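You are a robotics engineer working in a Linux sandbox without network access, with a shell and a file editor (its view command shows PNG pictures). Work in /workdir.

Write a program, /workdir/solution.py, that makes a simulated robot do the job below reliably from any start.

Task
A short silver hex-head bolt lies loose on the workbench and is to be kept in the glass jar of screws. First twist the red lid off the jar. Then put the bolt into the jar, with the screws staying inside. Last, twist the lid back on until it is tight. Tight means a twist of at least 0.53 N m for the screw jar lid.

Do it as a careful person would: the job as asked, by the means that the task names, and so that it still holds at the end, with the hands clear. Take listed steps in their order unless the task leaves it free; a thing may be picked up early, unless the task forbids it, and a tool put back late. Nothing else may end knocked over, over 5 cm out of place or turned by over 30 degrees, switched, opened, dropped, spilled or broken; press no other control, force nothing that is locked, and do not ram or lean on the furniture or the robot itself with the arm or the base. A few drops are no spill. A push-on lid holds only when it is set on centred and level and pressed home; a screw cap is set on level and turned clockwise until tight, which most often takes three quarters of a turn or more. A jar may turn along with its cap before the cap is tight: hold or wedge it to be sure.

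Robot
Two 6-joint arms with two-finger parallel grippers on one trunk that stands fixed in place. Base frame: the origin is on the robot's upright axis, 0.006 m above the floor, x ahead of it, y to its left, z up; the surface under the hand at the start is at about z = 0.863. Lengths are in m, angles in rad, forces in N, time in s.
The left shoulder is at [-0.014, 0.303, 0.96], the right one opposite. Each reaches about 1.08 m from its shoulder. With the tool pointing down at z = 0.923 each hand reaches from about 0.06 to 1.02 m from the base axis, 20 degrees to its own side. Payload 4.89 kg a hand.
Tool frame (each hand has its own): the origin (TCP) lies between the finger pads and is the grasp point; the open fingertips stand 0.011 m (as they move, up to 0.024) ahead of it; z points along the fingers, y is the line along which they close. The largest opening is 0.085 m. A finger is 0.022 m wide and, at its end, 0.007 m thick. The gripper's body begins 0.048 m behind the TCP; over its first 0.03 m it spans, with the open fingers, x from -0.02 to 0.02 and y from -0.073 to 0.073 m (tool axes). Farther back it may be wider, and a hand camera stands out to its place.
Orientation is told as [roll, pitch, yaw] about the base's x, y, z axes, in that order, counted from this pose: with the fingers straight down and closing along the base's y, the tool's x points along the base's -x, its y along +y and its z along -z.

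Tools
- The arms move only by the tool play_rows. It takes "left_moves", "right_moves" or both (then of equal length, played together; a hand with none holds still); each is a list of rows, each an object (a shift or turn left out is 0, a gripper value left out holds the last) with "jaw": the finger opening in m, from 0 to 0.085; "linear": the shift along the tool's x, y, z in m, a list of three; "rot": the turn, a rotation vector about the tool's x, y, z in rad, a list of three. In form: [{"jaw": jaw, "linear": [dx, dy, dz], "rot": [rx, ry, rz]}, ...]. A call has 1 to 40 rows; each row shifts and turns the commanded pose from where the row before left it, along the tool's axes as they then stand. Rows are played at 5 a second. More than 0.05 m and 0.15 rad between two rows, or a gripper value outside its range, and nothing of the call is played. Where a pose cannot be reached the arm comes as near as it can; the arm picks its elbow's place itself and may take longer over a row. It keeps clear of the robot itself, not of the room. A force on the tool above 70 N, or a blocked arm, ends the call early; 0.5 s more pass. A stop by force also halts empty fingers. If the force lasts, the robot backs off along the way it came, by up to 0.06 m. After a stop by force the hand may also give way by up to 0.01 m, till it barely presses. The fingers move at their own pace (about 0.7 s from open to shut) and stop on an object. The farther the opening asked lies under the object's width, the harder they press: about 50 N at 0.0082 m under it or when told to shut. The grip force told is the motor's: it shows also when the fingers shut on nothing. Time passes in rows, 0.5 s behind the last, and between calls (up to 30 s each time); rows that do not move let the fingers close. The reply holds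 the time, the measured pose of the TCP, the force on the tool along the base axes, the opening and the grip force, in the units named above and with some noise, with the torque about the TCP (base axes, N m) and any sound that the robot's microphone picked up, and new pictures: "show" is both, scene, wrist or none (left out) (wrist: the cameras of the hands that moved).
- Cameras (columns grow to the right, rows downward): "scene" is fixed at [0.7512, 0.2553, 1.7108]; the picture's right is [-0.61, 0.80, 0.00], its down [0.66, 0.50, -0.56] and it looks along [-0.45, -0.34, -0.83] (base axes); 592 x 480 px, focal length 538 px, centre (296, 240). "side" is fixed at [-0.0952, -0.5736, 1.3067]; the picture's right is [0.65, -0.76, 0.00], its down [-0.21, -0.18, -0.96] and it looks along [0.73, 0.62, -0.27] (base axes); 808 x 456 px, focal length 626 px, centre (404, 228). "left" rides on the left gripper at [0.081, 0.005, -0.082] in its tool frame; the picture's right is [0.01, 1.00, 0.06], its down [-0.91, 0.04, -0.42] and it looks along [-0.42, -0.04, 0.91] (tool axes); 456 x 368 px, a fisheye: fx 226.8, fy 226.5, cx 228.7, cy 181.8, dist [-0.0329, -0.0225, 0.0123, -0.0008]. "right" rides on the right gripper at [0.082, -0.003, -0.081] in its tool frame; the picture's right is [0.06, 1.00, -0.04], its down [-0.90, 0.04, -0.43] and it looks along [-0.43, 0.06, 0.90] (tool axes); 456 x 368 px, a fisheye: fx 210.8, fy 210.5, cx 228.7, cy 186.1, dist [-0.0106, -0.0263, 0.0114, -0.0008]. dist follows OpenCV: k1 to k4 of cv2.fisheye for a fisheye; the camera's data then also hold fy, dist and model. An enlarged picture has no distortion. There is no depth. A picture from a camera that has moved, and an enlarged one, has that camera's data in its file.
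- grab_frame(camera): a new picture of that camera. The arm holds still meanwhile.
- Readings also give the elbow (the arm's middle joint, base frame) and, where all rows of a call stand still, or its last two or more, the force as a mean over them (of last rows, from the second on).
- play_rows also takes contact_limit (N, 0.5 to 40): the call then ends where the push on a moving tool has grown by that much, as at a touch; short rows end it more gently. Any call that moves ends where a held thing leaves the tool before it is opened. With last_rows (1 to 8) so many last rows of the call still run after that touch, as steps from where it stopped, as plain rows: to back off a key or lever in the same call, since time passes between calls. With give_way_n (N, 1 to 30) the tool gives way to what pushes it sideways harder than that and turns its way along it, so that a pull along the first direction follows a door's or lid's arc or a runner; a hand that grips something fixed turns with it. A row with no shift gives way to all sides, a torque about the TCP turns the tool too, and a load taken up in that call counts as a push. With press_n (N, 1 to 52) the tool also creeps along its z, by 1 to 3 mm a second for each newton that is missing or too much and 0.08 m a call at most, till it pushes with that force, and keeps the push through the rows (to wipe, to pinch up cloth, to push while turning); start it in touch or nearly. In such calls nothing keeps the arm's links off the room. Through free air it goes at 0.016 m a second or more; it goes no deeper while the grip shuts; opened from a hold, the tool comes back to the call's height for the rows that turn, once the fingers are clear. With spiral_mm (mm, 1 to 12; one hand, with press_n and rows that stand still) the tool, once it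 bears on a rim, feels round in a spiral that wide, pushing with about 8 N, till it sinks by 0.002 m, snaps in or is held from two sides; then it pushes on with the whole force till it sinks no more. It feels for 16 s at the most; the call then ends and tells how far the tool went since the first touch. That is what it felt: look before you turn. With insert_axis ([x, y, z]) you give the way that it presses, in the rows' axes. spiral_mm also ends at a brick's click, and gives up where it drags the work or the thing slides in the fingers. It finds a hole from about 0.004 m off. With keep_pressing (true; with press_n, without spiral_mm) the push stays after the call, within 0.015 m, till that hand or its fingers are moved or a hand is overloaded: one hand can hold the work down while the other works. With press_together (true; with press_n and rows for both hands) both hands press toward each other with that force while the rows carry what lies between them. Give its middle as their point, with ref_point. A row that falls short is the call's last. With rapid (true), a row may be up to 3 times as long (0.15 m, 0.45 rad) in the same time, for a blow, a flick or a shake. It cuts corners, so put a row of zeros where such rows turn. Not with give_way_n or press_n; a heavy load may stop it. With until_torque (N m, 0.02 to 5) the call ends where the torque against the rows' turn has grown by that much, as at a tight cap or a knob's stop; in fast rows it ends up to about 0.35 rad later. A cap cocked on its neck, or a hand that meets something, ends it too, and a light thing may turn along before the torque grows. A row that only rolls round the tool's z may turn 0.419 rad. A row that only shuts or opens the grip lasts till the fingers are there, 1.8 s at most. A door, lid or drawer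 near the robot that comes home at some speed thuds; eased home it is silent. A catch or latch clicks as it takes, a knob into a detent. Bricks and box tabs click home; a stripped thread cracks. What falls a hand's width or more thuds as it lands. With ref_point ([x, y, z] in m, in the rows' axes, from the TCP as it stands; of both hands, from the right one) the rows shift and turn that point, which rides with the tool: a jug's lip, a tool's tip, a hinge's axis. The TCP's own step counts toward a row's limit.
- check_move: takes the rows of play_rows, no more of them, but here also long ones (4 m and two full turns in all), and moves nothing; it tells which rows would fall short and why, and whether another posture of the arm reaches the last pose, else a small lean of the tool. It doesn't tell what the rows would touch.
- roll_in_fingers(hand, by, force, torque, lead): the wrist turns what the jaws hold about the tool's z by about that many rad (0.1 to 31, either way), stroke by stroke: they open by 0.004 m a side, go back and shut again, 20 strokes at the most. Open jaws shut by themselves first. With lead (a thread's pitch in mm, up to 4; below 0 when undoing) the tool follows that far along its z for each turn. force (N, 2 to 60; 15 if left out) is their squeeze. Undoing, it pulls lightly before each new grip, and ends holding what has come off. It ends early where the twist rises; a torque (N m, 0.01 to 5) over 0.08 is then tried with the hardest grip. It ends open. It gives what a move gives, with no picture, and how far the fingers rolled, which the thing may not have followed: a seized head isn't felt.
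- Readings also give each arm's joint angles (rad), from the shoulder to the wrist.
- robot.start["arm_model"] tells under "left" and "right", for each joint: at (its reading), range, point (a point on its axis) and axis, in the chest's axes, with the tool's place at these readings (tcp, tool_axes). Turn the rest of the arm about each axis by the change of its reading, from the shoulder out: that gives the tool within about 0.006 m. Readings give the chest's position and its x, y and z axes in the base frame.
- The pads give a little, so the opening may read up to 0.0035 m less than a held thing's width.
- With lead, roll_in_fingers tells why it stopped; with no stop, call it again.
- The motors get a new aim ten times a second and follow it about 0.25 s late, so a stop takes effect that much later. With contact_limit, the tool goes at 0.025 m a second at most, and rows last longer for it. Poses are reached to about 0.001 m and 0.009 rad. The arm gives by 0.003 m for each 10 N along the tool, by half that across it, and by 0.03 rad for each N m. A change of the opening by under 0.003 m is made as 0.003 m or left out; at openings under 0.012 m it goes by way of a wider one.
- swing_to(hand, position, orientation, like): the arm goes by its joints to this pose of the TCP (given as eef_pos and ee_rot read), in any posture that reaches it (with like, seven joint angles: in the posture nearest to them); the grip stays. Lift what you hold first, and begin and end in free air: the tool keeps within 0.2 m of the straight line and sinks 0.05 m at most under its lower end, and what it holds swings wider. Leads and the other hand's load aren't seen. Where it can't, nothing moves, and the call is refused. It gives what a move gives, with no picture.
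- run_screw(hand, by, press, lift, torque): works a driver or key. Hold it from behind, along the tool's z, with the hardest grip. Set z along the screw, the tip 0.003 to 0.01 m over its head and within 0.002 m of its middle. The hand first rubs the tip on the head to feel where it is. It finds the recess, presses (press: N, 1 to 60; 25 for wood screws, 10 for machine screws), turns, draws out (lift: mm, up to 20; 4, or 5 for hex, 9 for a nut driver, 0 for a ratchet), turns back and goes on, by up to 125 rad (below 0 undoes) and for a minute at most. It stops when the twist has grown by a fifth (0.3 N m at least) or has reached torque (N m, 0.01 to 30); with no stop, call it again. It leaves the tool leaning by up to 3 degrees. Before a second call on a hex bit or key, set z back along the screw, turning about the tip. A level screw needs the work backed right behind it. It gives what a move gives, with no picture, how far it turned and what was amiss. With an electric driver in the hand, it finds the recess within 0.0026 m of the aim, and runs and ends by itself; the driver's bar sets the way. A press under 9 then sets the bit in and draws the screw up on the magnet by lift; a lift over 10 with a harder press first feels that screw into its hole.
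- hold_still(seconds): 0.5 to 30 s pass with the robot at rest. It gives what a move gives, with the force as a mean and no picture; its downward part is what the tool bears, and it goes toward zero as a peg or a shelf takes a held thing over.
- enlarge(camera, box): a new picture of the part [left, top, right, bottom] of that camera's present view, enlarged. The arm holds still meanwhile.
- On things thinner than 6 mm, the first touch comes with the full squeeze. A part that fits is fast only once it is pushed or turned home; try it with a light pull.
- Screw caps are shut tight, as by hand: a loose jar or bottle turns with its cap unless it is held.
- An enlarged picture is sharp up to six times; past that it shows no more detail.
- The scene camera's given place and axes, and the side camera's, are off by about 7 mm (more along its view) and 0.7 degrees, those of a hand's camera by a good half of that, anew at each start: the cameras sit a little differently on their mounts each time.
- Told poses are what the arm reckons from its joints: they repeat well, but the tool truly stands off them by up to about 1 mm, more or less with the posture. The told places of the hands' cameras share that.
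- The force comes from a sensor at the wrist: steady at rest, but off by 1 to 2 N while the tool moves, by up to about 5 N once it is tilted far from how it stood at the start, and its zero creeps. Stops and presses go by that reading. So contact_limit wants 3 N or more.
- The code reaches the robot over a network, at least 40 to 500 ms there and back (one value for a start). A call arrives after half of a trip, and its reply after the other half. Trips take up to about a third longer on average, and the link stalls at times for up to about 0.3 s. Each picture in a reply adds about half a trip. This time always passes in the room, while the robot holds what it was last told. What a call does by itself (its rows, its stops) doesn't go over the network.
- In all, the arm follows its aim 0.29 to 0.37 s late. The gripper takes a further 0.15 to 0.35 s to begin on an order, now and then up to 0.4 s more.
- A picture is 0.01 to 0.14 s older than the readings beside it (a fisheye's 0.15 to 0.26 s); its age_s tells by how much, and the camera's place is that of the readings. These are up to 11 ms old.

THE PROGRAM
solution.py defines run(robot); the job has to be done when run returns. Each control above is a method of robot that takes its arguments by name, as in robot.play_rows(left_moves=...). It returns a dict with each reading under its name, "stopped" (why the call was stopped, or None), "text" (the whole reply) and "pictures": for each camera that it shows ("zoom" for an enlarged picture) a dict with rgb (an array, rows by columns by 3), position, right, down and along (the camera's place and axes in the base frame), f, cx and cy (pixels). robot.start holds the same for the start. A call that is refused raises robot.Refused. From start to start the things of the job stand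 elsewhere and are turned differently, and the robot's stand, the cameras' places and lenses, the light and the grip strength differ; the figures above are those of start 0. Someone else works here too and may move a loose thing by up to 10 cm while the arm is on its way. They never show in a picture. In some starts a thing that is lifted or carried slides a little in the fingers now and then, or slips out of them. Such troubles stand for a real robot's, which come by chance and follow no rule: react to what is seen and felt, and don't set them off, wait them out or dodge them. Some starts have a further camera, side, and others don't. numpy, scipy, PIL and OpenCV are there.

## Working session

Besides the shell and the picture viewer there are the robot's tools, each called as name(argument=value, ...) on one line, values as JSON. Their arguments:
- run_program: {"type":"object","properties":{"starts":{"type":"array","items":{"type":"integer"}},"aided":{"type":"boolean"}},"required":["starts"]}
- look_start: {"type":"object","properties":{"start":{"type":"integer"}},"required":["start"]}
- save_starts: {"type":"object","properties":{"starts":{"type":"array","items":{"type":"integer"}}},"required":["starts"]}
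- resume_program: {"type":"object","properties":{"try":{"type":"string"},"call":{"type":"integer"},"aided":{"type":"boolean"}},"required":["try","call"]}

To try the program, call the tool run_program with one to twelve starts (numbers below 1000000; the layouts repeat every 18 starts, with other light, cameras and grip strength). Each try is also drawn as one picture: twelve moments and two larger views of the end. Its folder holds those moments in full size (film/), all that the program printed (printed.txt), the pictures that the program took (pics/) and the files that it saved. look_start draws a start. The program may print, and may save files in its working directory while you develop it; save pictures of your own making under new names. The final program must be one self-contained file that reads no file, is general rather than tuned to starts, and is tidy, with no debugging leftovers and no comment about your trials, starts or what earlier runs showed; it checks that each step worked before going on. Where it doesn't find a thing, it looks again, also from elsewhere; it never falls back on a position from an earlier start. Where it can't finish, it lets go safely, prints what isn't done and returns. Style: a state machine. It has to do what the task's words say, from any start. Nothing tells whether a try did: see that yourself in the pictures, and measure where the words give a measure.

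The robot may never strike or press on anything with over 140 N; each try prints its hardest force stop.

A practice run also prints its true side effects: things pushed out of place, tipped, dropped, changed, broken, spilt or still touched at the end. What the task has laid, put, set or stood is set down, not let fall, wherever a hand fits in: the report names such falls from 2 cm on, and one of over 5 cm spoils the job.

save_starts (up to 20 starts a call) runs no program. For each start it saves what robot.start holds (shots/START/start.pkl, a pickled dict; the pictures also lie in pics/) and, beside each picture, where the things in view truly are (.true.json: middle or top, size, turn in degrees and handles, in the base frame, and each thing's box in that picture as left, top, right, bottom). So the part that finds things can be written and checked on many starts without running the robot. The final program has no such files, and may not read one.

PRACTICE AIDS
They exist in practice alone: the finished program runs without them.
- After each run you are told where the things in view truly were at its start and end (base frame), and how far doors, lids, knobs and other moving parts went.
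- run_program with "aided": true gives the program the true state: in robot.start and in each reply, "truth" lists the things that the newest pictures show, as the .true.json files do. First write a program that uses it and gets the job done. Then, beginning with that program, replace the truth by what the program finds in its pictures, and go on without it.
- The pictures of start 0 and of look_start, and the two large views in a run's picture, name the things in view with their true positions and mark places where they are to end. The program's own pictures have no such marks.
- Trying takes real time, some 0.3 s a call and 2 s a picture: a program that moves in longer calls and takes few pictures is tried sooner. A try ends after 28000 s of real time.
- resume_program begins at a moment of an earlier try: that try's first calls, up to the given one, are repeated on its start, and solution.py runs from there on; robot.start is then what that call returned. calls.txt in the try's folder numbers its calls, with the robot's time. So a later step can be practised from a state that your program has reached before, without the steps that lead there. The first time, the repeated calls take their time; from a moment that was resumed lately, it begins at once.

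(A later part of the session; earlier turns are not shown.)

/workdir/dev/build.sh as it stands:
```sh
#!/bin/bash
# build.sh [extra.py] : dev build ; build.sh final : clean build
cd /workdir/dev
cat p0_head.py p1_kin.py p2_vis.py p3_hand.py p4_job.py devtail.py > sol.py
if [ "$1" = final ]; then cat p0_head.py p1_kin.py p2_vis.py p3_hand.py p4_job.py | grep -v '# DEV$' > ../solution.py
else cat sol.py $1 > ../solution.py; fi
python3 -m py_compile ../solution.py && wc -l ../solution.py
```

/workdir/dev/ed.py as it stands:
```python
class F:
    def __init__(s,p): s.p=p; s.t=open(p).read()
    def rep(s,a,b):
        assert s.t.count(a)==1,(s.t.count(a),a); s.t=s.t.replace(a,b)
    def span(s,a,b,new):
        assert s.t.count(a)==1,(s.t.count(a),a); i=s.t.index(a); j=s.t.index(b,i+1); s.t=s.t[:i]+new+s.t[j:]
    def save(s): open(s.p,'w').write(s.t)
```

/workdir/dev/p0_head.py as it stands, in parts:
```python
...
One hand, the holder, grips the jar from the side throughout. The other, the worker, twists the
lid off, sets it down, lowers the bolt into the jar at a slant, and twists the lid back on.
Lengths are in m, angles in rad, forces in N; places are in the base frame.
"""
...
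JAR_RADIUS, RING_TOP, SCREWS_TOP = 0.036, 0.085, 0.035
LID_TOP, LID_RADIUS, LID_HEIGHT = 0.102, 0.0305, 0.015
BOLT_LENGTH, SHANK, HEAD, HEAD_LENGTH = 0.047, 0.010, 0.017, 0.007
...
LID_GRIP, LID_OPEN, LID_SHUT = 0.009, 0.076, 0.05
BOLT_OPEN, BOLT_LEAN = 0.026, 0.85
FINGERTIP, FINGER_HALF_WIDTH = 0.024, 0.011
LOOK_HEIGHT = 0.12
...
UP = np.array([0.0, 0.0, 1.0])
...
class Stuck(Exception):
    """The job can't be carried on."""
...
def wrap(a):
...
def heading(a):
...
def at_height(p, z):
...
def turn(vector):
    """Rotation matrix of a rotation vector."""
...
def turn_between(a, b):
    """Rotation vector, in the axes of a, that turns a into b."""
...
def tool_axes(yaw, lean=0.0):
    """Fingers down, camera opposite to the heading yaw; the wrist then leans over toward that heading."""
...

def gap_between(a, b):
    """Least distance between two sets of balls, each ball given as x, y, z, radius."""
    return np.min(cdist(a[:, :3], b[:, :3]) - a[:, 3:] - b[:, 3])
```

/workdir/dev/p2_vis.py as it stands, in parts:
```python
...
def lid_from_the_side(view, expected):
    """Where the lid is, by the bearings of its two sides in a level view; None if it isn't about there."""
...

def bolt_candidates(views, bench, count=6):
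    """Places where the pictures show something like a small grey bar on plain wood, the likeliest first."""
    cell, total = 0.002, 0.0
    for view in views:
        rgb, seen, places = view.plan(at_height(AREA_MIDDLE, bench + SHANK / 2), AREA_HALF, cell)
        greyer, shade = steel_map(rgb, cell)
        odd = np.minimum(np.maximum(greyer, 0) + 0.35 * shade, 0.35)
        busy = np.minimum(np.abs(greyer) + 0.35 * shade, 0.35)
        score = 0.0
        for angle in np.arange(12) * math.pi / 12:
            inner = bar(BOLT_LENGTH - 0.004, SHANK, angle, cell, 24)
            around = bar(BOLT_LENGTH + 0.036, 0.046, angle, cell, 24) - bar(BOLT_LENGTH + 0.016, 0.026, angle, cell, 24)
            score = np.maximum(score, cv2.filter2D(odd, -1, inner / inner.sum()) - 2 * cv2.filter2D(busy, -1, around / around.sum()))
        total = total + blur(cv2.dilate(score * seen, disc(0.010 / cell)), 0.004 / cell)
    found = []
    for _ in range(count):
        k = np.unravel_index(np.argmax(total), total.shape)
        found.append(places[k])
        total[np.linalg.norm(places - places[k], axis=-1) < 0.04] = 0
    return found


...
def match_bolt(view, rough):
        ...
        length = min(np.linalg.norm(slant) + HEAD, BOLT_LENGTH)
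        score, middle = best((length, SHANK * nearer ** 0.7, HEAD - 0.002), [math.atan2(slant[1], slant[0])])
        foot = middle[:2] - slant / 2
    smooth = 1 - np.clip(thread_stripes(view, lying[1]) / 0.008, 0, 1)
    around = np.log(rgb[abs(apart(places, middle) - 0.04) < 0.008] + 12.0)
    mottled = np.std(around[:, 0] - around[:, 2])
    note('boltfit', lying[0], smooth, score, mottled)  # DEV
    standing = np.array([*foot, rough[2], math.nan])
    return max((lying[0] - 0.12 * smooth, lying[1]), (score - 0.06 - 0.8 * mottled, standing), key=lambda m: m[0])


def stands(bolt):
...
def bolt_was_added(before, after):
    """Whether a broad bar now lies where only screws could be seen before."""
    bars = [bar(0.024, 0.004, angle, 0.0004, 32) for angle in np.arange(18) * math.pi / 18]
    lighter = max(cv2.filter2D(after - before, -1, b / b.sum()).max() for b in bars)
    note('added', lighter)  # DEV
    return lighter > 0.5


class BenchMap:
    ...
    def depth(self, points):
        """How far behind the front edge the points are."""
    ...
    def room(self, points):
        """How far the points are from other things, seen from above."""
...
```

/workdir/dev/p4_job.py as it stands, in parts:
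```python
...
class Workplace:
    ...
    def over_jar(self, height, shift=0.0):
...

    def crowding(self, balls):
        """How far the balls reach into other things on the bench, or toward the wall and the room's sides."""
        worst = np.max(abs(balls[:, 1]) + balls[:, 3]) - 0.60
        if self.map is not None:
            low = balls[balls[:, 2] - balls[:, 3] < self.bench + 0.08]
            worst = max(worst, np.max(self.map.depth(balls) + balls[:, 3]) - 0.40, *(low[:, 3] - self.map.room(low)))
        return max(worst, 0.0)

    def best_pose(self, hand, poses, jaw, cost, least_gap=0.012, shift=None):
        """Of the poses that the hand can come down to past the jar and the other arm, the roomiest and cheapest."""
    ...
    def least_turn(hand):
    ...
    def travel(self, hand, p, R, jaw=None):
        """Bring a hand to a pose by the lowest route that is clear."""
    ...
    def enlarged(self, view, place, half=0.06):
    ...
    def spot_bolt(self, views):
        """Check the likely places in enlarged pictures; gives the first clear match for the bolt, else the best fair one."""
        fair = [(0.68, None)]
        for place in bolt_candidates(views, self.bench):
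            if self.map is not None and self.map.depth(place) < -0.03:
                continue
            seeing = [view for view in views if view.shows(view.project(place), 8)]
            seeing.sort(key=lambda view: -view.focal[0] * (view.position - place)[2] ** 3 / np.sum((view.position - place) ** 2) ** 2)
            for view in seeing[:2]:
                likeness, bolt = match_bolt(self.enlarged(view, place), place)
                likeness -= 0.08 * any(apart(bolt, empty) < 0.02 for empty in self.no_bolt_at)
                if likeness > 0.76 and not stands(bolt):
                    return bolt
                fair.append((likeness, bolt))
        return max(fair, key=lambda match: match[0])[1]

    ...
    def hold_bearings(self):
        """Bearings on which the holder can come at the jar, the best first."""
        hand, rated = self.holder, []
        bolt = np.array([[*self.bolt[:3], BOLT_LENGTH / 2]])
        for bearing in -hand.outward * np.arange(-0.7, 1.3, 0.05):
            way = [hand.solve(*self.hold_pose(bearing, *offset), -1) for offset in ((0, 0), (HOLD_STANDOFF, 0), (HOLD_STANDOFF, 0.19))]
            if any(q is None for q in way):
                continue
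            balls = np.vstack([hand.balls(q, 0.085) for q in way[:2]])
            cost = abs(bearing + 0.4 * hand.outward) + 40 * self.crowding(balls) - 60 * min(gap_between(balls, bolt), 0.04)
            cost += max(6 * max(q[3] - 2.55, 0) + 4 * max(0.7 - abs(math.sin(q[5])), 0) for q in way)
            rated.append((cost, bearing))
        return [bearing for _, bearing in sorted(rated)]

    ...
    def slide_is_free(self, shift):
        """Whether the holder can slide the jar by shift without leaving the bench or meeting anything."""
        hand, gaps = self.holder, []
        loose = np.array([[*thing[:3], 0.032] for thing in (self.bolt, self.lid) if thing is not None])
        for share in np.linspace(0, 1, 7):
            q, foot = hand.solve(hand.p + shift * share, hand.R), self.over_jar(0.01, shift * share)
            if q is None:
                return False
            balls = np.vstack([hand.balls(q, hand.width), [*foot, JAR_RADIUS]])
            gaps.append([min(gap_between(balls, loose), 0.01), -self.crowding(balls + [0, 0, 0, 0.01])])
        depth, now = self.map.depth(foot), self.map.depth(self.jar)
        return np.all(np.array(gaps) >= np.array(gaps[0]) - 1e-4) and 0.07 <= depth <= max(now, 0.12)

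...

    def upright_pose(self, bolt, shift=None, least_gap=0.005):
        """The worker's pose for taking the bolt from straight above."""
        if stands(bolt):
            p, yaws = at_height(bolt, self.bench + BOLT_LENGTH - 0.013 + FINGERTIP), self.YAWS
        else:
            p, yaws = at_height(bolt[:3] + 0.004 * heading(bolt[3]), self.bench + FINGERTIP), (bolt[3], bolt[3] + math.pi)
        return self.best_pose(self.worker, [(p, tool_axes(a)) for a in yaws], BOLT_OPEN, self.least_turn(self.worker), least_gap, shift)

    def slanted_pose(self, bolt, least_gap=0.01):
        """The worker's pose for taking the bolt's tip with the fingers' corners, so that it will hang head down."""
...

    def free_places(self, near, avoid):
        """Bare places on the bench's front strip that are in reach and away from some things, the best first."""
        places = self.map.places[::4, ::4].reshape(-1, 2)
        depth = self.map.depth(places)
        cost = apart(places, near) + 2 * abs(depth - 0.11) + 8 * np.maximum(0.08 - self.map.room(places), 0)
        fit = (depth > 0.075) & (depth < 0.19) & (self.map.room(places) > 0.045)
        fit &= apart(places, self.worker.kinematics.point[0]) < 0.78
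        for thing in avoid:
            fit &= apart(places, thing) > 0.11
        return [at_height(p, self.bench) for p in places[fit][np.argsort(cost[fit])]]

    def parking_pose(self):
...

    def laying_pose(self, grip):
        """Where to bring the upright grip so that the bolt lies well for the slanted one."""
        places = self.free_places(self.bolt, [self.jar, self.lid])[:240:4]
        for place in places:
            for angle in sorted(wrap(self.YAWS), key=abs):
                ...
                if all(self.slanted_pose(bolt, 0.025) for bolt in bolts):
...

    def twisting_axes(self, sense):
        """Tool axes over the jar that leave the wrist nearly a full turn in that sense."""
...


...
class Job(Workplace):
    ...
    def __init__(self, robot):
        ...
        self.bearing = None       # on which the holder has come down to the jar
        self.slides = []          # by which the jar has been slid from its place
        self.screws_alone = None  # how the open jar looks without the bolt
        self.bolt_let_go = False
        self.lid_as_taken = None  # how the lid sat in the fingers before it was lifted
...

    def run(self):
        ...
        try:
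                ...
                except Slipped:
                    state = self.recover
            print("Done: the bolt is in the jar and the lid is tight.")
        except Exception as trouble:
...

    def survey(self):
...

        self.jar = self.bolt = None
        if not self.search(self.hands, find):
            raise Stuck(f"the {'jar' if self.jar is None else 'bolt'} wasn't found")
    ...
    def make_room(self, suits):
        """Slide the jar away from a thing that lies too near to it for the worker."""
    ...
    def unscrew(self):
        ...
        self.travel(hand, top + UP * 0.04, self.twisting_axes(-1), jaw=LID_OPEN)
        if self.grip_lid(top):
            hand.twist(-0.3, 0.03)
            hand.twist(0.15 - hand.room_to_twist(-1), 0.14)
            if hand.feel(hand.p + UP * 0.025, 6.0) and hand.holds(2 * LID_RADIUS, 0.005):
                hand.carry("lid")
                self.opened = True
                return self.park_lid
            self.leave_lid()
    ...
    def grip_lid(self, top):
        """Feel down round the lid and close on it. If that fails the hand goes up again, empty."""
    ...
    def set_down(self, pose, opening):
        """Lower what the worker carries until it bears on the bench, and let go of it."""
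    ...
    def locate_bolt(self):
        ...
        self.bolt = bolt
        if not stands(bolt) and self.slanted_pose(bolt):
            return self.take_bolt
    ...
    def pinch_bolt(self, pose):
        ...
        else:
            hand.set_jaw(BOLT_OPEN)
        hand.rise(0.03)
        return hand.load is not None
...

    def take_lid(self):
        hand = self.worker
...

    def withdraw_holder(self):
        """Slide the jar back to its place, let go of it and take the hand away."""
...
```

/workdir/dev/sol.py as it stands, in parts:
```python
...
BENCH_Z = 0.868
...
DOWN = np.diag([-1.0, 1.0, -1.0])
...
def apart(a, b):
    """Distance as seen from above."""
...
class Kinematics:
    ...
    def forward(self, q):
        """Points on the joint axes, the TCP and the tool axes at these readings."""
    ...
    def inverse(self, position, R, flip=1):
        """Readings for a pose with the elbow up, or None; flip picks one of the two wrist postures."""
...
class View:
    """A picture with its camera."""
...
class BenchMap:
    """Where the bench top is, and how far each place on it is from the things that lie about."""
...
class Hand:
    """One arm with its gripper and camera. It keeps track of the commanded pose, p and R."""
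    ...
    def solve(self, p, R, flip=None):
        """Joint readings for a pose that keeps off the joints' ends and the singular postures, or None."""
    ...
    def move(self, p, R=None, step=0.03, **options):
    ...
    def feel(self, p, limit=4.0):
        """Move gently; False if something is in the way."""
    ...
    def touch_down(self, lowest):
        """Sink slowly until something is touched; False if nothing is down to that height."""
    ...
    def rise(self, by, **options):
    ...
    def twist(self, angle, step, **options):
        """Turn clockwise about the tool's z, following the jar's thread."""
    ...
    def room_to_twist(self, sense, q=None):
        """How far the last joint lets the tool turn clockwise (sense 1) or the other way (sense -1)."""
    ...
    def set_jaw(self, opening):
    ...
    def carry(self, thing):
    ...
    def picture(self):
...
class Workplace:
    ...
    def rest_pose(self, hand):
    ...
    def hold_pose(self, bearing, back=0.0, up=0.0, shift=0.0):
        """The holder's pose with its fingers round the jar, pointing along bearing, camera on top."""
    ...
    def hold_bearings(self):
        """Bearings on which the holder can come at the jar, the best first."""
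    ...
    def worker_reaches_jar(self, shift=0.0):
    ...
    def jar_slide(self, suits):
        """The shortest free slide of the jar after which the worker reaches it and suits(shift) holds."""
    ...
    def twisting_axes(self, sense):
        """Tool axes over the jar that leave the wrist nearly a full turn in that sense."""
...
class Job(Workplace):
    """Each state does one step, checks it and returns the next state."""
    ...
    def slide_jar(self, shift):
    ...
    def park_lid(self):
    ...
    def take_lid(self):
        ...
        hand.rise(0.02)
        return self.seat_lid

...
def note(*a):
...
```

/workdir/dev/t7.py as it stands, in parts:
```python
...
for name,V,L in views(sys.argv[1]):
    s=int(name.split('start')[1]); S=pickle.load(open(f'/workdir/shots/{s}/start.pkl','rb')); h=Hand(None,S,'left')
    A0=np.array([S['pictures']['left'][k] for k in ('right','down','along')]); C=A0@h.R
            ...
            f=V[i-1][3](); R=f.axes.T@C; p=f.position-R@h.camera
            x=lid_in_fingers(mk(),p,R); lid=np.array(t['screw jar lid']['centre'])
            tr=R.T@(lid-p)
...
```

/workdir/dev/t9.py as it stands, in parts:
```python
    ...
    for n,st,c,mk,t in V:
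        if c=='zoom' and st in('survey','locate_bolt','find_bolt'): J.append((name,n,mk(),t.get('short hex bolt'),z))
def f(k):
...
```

View /workdir/pics/m.png

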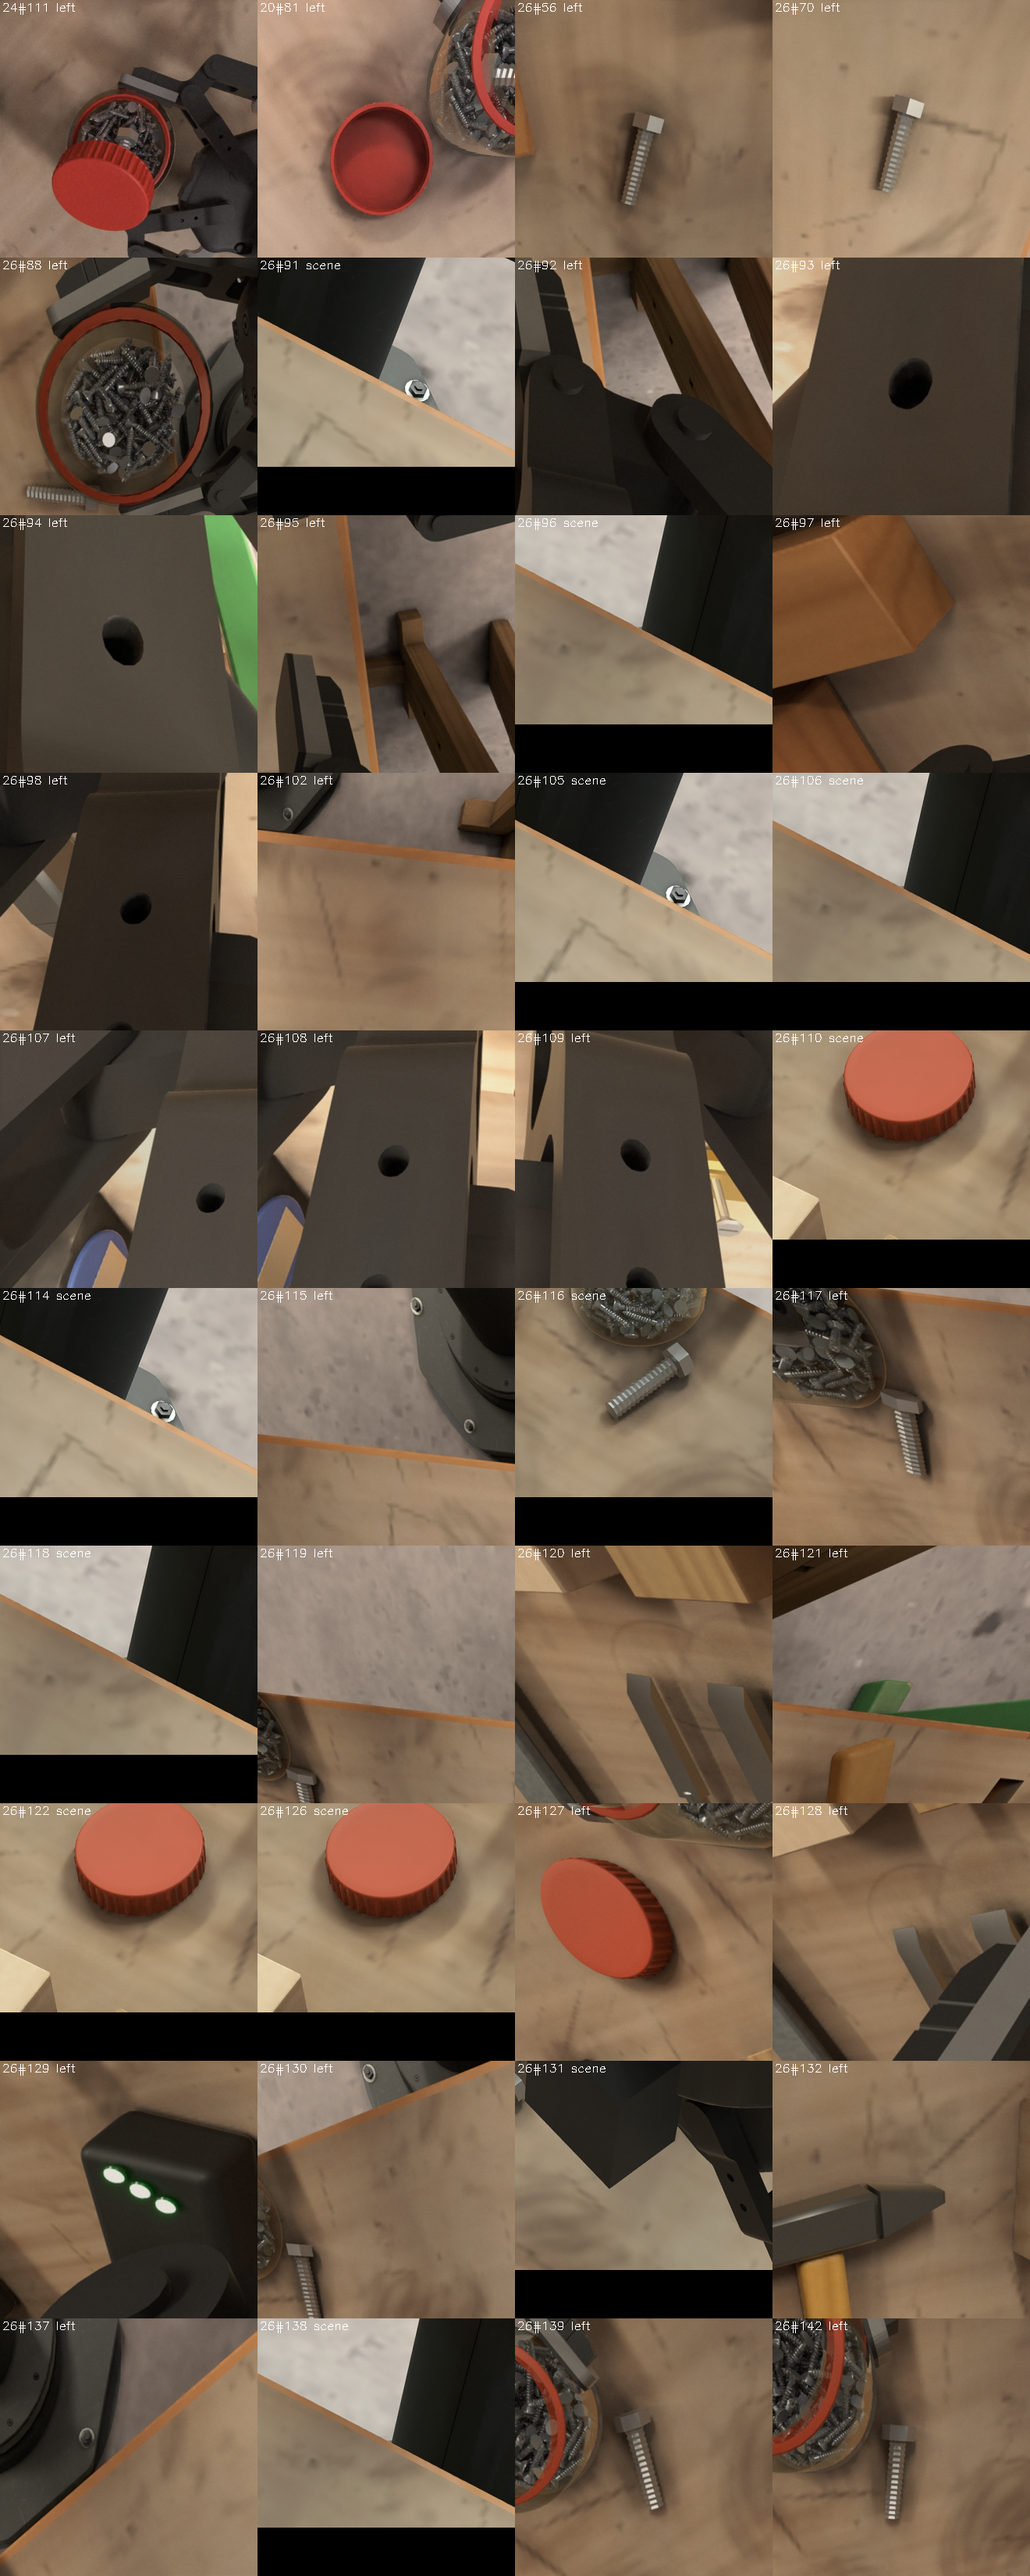

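```bash
cd /workdir/dev && cp -r /workdir/dev /workdir/dev_bak_014 && python3 - <<'E'
from ed import F
f=F('p0_head.py')
f.rep('''lid off, sets it down, lowers the bolt into the jar at a slant, and twists the lid back on.
''','''lid off and sets it down, stands the bolt on its head to get a deep grip on its shank, lowers it
into the jar, and twists the lid back on.
''')
f.rep('''BOLT_OPEN, BOLT_LEAN = 0.026, 0.85
''','''BOLT_GRIP, BOLT_LEAN, PLAY = 0.016, 0.85, 0.016
''')
f.rep('''def gap_between(a, b):''','''def fingertip(opening):
    """How far the fingertips stand ahead of the TCP; they swing back as they open."""
    return FINGERTIP - 0.013 * ((opening - 0.01) / 0.075) ** 2


def gap_between(a, b):''')
f.save()

f=F('p2_vis.py')
f.rep('''def bolt_candidates(views, bench, count=6):
    """Places where the pictures show something like a small grey bar on plain wood, the likeliest first."""
''','''def bolt_candidates(views, bench, possible, count=6):
    """Of the possible places, those that show something like a small grey bar on plain wood, the likeliest first."""
''')
f.rep('''    found = []
    for _ in range(count):
''','''    total, found = total * possible(places), []
    for _ in range(count):
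''')
f.rep("lying[0] - 0.12 * smooth","lying[0] + 0.08 - 0.2 * smooth")
f.rep("return lighter > 0.5","return lighter > 0.35")
f.save()

f=F('p4_job.py')
f.rep('''    def crowding(self, balls):''','''    def loose_things(self):
        """Balls for the bolt and the lid, as far as they lie on the bench."""
        balls = []
        if self.bolt is not None:
            way = [0.0, 0.018, 0.036] * UP[:, None] if stands(self.bolt) else [-0.017, 0.0, 0.017] * heading(self.bolt[3])[:, None]
            balls += [[*(self.bolt[:3] + step), 0.011] for step in way.T]
        if self.lid is not None:
            balls += [[*(self.lid - UP * LID_HEIGHT / 2 + 0.021 * heading(a)), 0.011] for a in self.YAWS[::3]]
        return np.array(balls)

    def crowding(self, balls):''')
f.rep('''        fair = [(0.68, None)]
        for place in bolt_candidates(views, self.bench):
            if self.map is not None and self.map.depth(place) < -0.03:
                continue
''','''        if self.map is None:
            places = bolt_candidates(views, self.bench, lambda places: True)
        else:
            places = bolt_candidates(views, self.bench, lambda places: abs(self.map.depth(places) - 0.19) < 0.18)
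            places += [self.over_jar(SHANK / 2, 0.062 * heading(a)) for a in self.YAWS[::6]]
        fair = [(0.68, None)]
        for place in places:
''')
f.rep("if likeness > 0.76 and not stands(bolt):","if likeness > 0.78 and not stands(bolt):")
f.rep("        self.jar = self.bolt = None\n","        self.jar = self.bolt = self.map = None\n")
f.rep("        bolt = np.array([[*self.bolt[:3], BOLT_LENGTH / 2]])\n","        bolt = np.array([[*self.bolt[:3], BOLT_LENGTH / 2]])\n")
f.rep('''        hand, gaps = self.holder, []
        loose = np.array([[*thing[:3], 0.032] for thing in (self.bolt, self.lid) if thing is not None])
''','''        hand, loose, gaps = self.holder, self.loose_things(), []
''')
f.span('    def upright_pose(self','    def free_places','''    def low_pose(self, place, yaw, lean, width=SHANK):
        """The pose in which the fingers, closed to that width, just reach the bench on both sides of a place."""
        R = tool_axes(yaw, lean)
        p = place - R @ [-FINGER_HALF_WIDTH * lean / BOLT_LEAN, 0, fingertip(width)]
        return at_height(p, self.bench + FINGER_HALF_WIDTH * math.sin(lean) + fingertip(width) * math.cos(lean)), R

    def bolt_grip(self, bolt, shift=None, least_gap=0.004):
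        """The worker's pose for lifting the bolt as it is, and the width gripped; None if there is no room.

        Close to the jar the hand leans away from it, or takes the bolt by its two ends.
        """
        middle = bolt[:3]
        if stands(bolt):
            tips = at_height(middle, self.bench + BOLT_LENGTH - BOLT_GRIP)
            ways = [(SHANK, [(tips + UP * FINGERTIP, tool_axes(a)) for a in self.YAWS])]
        else:
            holds = ((SHANK, middle + 0.004 * heading(bolt[3]), bolt[3]), (BOLT_LENGTH, middle, bolt[3] + math.pi / 2))
            ways = [(width, [self.low_pose(place, yaw + a, lean, width) for a in (0, math.pi)])
                    for width, place, yaw in holds for lean in (0.0, 0.3, 0.6)]
        for width, poses in ways:
            pose = self.best_pose(self.worker, poses, width + PLAY, self.least_turn(self.worker), least_gap, shift)
            if pose:
                return pose, width
        return None

    def standing_poses(self, bolt, least_gap=0.01):
        """The worker's poses for taking the lying bolt's tip at a slant and for standing it on its head; None if there is no room."""
        hand, along = self.worker, heading(bolt[3])
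        head = at_height(bolt[:3] - BOLT_LENGTH / 2 * along, self.bench)
        if stands(bolt) or self.map.depth(head) < 0.045:
            return None

        def cost(q, balls):
            low = balls[balls[:, 2] - balls[:, 3] < self.bench + 0.08]
            in_front = np.max(self.map.depth(low)) < max(0.18, self.map.depth(bolt) + 0.03)
            off_lid = gap_between(balls, np.array([[*(self.lid - UP * 0.04), 0.05]])) > 0
            turned = np.linalg.norm(turn_between(R, hand.kinematics.forward(q)[2]))
            return turned if in_front and off_lid and self.crowding(balls) == 0 and abs(q[6] - first[6]) < 3.0 else math.inf

        p, R = self.low_pose(bolt[:3] + 0.012 * along, bolt[3], BOLT_LEAN)
        first = hand.solve(p, R)
        if not self.best_pose(hand, [(p, R)], SHANK + PLAY, cost, least_gap) or not self.bolt_grip(np.array([*head, math.nan])):
            return None
        to_head = R.T @ (head + UP * HEAD / 2 - p)
        ends = [(head - end @ to_head, end) for end in (tool_axes(bolt[3] + a, BOLT_LEAN - math.pi / 2) for a in self.YAWS[::2])]
        end = self.best_pose(hand, ends, SHANK + PLAY, cost, least_gap)
        return end and ((p, R), end, head)

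''')
f.span('    def laying_pose(self','    def twisting_axes','''    def laying_pose(self, grip, width):
        """Where to bring the grip so that the bolt lies well for being stood up, and how it then lies."""
        for place in self.free_places(self.bolt, [self.jar, self.lid])[:240:4]:
            for angle in sorted(wrap(self.YAWS[::2]), key=abs):
                spin = turn(UP * angle)
                pose = (place + spin @ (grip[0] - at_height(self.bolt, self.bench)), spin @ grip[1])
                bolt = np.array([*place[:2], self.bolt[2], self.bolt[3] + angle])
                if self.best_pose(self.worker, [pose], width + PLAY, lambda q, _: 0.0):
                    if all(self.standing_poses(bolt + [0, 0, 0, error], 0.025) for error in (0, -0.15, 0.15)):
                        return pose, bolt
        raise Stuck("there is no free place to stand the bolt up")

''')
f.rep('''                    state = self.recover
''','''                    state, visits = self.recover, Counter(recover=visits["recover"])
''')
f.rep('''        if self.grip_lid(top):
            hand.twist(-0.3, 0.03)
            hand.twist(0.15 - hand.room_to_twist(-1), 0.14)
            if hand.feel(hand.p + UP * 0.025, 6.0) and hand.holds(2 * LID_RADIUS, 0.005):
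''','''        if self.grip_lid(top):
            lies_loose = self.opened and hand.feel(hand.p + UP * 0.012, 6.0)
            if not lies_loose:
                hand.twist(-0.3, 0.03)
                hand.twist(0.15 - hand.room_to_twist(-1), 0.14)
            if hand.feel(hand.p + UP * 0.025, 6.0) and hand.holds(2 * LID_RADIUS, 0.005):
''')
f.span('''        if not stands(bolt) and self.slanted_pose(bolt):''','    def take_lid(self):','''        if self.standing_poses(bolt):
            return self.stand_bolt
        if self.bolt_grip(bolt):
            return self.insert_bolt if stands(bolt) else self.relay_bolt
        self.make_room(lambda shift: self.bolt_grip(bolt, shift, 0.012))
        return self.look_into_jar

    def pinch_bolt(self, pose, width):
        """Feel down on both sides of the bolt, close on it and lift. False if that missed."""
        hand, (p, R) = self.worker, pose
        self.travel(hand, p + UP * 0.05, R, jaw=width + PLAY)
        if hand.feel(p + UP * 0.015):
            hand.touch_down(p[2] - (0.001 if stands(self.bolt) else 0.01))
        note('pinch', hand.p - p, width, R[2, 2])  # DEV
        hand.rise(0.0007 + fingertip(width) - fingertip(width + PLAY))
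        hand.set_jaw(max(width - 0.01, 0.0))
        if hand.holds(width, 0.003):
            hand.carry("bolt")
        else:
            hand.set_jaw(max(width, hand.width) + PLAY)
        hand.rise(0.03)
        return hand.load is not None

    def relay_bolt(self):
        """Lay the bolt where there is room to stand it up."""
        grip, width = self.bolt_grip(self.bolt)
        pose, laid = self.laying_pose(grip, width)
        if self.pinch_bolt(grip, width):
            self.set_down(pose, width + PLAY)
            self.bolt = laid
        return self.locate_bolt

    def stand_bolt(self):
        grip, pose, head = self.standing_poses(self.bolt)
        if self.pinch_bolt(grip, SHANK):
            self.set_down(pose, SHANK + 2 * PLAY)
            self.bolt = np.array([*head[:2], self.bolt[2], math.nan])
        return self.locate_bolt

    def insert_bolt(self):
        """Take the standing bolt from above, reach into the mouth with it, and let go of it at the screws."""
        hand = self.worker
        if not self.pinch_bolt(*self.bolt_grip(self.bolt)):
            return self.locate_bolt
        sideways = [tool_axes(self.bearing + a) for a in np.linspace(1.3, 2 * math.pi - 1.3, 15)]
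        pose = self.best_pose(hand, [(self.over_jar(0.18), R) for R in sideways], SHANK, self.least_turn(hand), 0.0)
        if pose is None:
            raise Stuck("the jar's mouth is out of reach")
        above, R = pose
        self.travel(hand, above, R)
        self.enlarged(hand.picture(), hand.p - UP * 0.035, 0.045)  # DEV
        for aside in (0.0, 0.012, -0.012):
            hand.move(above + aside * R[:, 0])
            if hand.feel(self.over_jar(0.132, aside * R[:, 0]), 3.0) and hand.feel(self.over_jar(0.116, 0.3 * aside * R[:, 0]), 3.0):
                hand.touch_down(self.bench + 0.087)
                note('release', hand.p[2] - self.bench)  # DEV
                hand.set_jaw(hand.width + 0.005)
                self.bolt_let_go = True
                hand.feel(hand.p + UP * 0.045, 10.0)
                hand.move(at_height(hand.p, above[2]))
                return self.look_into_jar
            hand.move(at_height(hand.p, above[2]))
        p, R = self.parking_pose()
        self.set_down((p + UP * 0.04, R), SHANK + PLAY)
        self.bolt[:2] = p[:2]
        return self.look_into_jar

''')
f.rep('''        hand.set_jaw(BOLT_OPEN)
        if fallen == "lid":''','''        hand.set_jaw(SHANK + PLAY)
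        if fallen == "lid":''')
f.rep('''        self.slides = []
        hand.set_jaw(0.085)
''','''        self.slides = []
        self.let_go_of_jar()
''')
f.rep('''    def withdraw_holder(self):''','''    def let_go_of_jar(self):
        """Open by stages, and again if the jar clings to a pad, which shows as the lid going sideways with it."""
        hand, top, width = self.holder, self.over_jar(LID_TOP), self.holder.width
        held = lid_from_the_side(hand.picture(), top) if hand.holds(2 * JAR_RADIUS, 0.006) else None
        for _ in range(4):
            for opening in (width + 0.003, width + 0.007, width + 0.003, 0.085):
                hand.set_jaw(min(opening, 0.085))
            free = None if held is None else lid_from_the_side(hand.picture(), top)
            note('letgo', None if free is None else (free - held) @ hand.R)  # DEV
            if free is None or abs((free - held) @ hand.R[:, 1]) < 0.005:
                return
        raise Stuck("the jar clings to the fingers")

    def withdraw_holder(self):''')
f.save()
E
grep -n 'BOLT_OPEN\|upright_pose\|slanted_pose\|take_bolt' p*.py; ./build.sh; head -c 1500 t10.py
```

```text
1467 ../solution.py
exec(open('t9.py').read().split('ly=lambda')[0])
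def g(r):
    thread_stripes(J[r[0]][2],r[2]); return tuple(round(float(x),3) for x in sol._LOG[-1].split()[1:])+(J[r[0]][2].name[0],)
print(sorted(g(r) for r in T if not np.isnan(r[2][3])))
print(sorted(g(r) for r in F if not np.isnan(r[2][3]))[-10:])
```

```bash
cd /workdir/dev && cat > t12.py <<'E'
# planning coverage with a kinematic stand-in for the robot
import pickle,json,glob,sys,time,copy,sol
from sol import *
from multiprocessing import Pool
cv2.setNumThreads(1)
def follow(self,poses,jaw=None,settle=0,**o):
    self.p,self.R=poses[-1]; q=self.kinematics.inverse(self.p,self.R,self.flip)
    if q is None: raise Stuck('unreachable')
    r=self.readings; r[f'{self.side}_joint angles']=q; r[f'{self.side}_eef_pos']=self.p; r[f'{self.side}_ee_rot']=Rotation.from_matrix(self.R@DOWN).as_euler('xyz')
    if jaw is not None: r[f'{self.side}_gripper_width']=jaw
    return True
def swing(self,p,R,flip): self.flip=flip; self.follow([(p,R)])
def touch(self,lowest): self.follow([(self.p-UP*(.015 if self.load is None else .025),self.R)]); return True
Hand.follow=follow; Hand.swing=swing; Hand.holds=lambda *a:True; Hand.touch_down=touch; Hand.picture=lambda s:None
Job.enlarged=lambda *a:None
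class Rb:
    class Refused(Exception): pass
def setup(s):
    r=Rb(); r.start=pickle.load(open(f'/workdir/shots/{s}/start.pkl','rb')); T={}
    for f in glob.glob(f'/workdir/shots/{s}/pics/*.true.json'):
        d=json.load(open(f)); T.update({t['name']:t for t in (d if isinstance(d,list) else d.get('things',d.get('truth',[])))})
    j=Job(r); b=T['short hex bolt']; c=T['screw jar']['centre']; j.bench=c[2]-.049; j.jar=at_height(c,j.bench); j.bolt=np.array([*b['centre'][:2],j.bench+.005,np.radians(b['yaw'])])
    j.map=BenchMap([View(n,r.start['pictures'][n]) for n in('scene','left','right')],BENCH_Z,j.jar,j.bolt)
    j.travel(j.worker,*j.rest_pose(j.worker)); j.bearing=j.hold_bearings()[0]; j.holder.swing(*j.hold_pose(j.bearing),-1); j.holder.set_jaw(.07)
    if not j.worker_reaches_jar(): j.slide_jar(j.jar_slide(lambda s:True))
    j.travel(j.worker,j.over_jar(.135),j.twisting_axes(1),jaw=.061); j.worker.carry('lid'); j.park_lid()
    j.hands[0].readings.pop('pictures'); j.robot=None
    return j
def bolt_run(j):
    sol.fit_bolt=lambda v,p:j.bolt.copy(); sol.fit_circle=lambda v,p:p.copy(); sol.jar_contents=lambda *a:0; sol.bolt_was_added=lambda *a:True
    st=j.look_into_jar; seq=[]; t=0
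    try:
        while st.__name__!='take_lid' and len(seq)<16:
            seq.append(st.__name__[:3]); t0=time.process_time(); st=st(); t=max(t,time.process_time()-t0)
    except Stuck as e: return False,' '.join(seq)+' '+str(e),t
    return len(seq)<16,' '.join(x for x in seq[1:-1] if x!='loc'),t
def lid_run(j):
    sol.fit_circle=lambda v,p:p.copy(); sol.jar_contents=lambda *a:0; Job.lid_in_hand=lambda s:None; j.bolt=None
    st=j.look_into_jar; seq=[]
    try:
        while st.__name__!='seat_lid' and len(seq)<10: seq.append(st.__name__[:3]); st=st()
        j.travel(j.worker,j.over_jar(.152),j.twisting_axes(1))
    except Stuck as e: return False,' '.join(seq)+' '+str(e),0
    return len(seq)<10,' '.join(seq),0
def one(s):
    j0=setup(s); rng=np.random.default_rng(s); out=[('true',s,None,*bolt_run(copy.deepcopy(j0)))]
    for kind,n in (('near',N),('moved',N),('lid',N)):
        k=0
        while k<n:
            j=copy.deepcopy(j0); a=rng.uniform(0,6.28)
            p={'near':j.jar+heading(a)*rng.uniform(.043,.13),'moved':j.bolt[:3]+heading(a)*rng.uniform(.04,.1),'lid':j.lid+heading(a)*rng.uniform(.04,.1)}[kind]
            if j.map.depth(p)<.025 or j.map.room(p)<.035: continue
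            if kind=='lid':
                if apart(p,j.jar)<.07: continue
                j.lid=p
            else:
                j.bolt=np.array([*p[:2],j.bolt[2],rng.uniform(-3.14,3.14) if rng.random()<.8 else np.nan]); B=j.loose_things()[:3]
                if apart(B,j.jar).min()<.043 or apart(B,j.lid).min()<.04: continue
            k+=1; d=(p-j.jar)[:2]; info=(round(float(d@heading(j.bearing)[:2]),3),round(float(d@heading(j.bearing+1.57)[:2]),3))
            out.append((kind,s,info,*(lid_run if kind=='lid' else bolt_run)(j)))
    return out
N=int(sys.argv[1])
with Pool() as P: O=sum(P.map(one,range(int(sys.argv[2]) if len(sys.argv)>2 else 18),1),[])
print('true:',[(o[1],o[4].replace(' ','')) for o in O if o[0]=='true'])
for kind in ('true','near','moved','lid'):
    X=[o for o in O if o[0]==kind]
    if X: print(kind,sum(o[3] for o in X),'/',len(X),'cpu',round(max(o[5] for o in X),1),dict(Counter(o[4] for o in X if o[3])))
    for m in set(o[4] for o in X if not o[3]): print('   ',m,[(o[1],o[2]) for o in X if o[4]==m][:10])
E
nproc; time timeout 570 python3 t12.py 5
```

```text
2
true: [(0, 'relstains'), (1, 'stains'), (2, 'stains'), (3, 'relstains'), (4, 'stains'), (5, 'relstains'), (6, 'relstains'), (7, 'relstains'), (8, 'relstains'), (9, 'relstains'), (10, 'stains'), (11, 'relstains'), (12, 'relstains'), (13, 'stains'), (14, 'relstains'), (15, 'relstains'), (16, 'stains'), (17, 'relstains')]
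true 18 / 18 cpu 0.4 {'rel sta ins': 12, 'sta ins': 6}
near 62 / 90 cpu 2.1 {'loo ins': 8, 'loo rel sta ins': 8, 'rel sta ins': 32, 'ins': 13, 'loo sta ins': 1}
    loo loc loo loc rel the left hand has no clear way [(7, (-0.112, -0.045)), (12, (-0.008, -0.052)), (17, (-0.01, -0.043)), (17, (-0.067, -0.052))]
    loo loc rel the left hand has no clear way [(0, (-0.039, -0.091)), (4, (-0.079, -0.097)), (5, (0.033, 0.062)), (11, (0.061, -0.004)), (11, (0.052, -0.033)), (16, (-0.052, -0.115))]
    loo loc the left hand has no clear way [(9, (-0.071, -0.1)), (9, (-0.013, -0.069))]
    loo loc there is no room to work round the jar [(0, (-0.067, -0.018)), (0, (-0.069, -0.011)), (1, (-0.041, 0.069)), (1, (-0.048, 0.005)), (5, (-0.003, -0.07)), (5, (-0.045, -0.091)), (8, (0.015, 0.053)), (8, (0.017, 0.053)), (9, (-0.043, 0.023)), (12, (0.034, 0.056))]
    loo loc ins the left hand has no clear way [(13, (0.013, -0.085))]
moved 89 / 90 cpu 0.9 {'rel sta ins': 37, 'ins': 20, 'sta ins': 31, 'loo rel sta ins': 1}
    loo loc there is no room to work round the jar [(8, (0.007, 0.069))]
lid 78 / 90 cpu 0 {'loo tak': 78}
    loo tak there is no room to work round the jar [(5, (-0.05, -0.074)), (10, (-0.054, -0.049)), (12, (-0.028, 0.072))]
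    loo tak loo tak the left hand has no clear way [(6, (-0.052, 0.069))]
    loo tak the left hand has no clear way [(0, (0.001, 0.085)), (1, (0.029, 0.081)), (1, (0.009, 0.084)), (3, (0.006, 0.088)), (4, (0.01, 0.084)), (8, (0.011, -0.077)), (12, (-0.002, 0.08)), (14, (-0.0, 0.083))]
real	2m7.637s
user	3m53.275s
sys	0m0.554s
```

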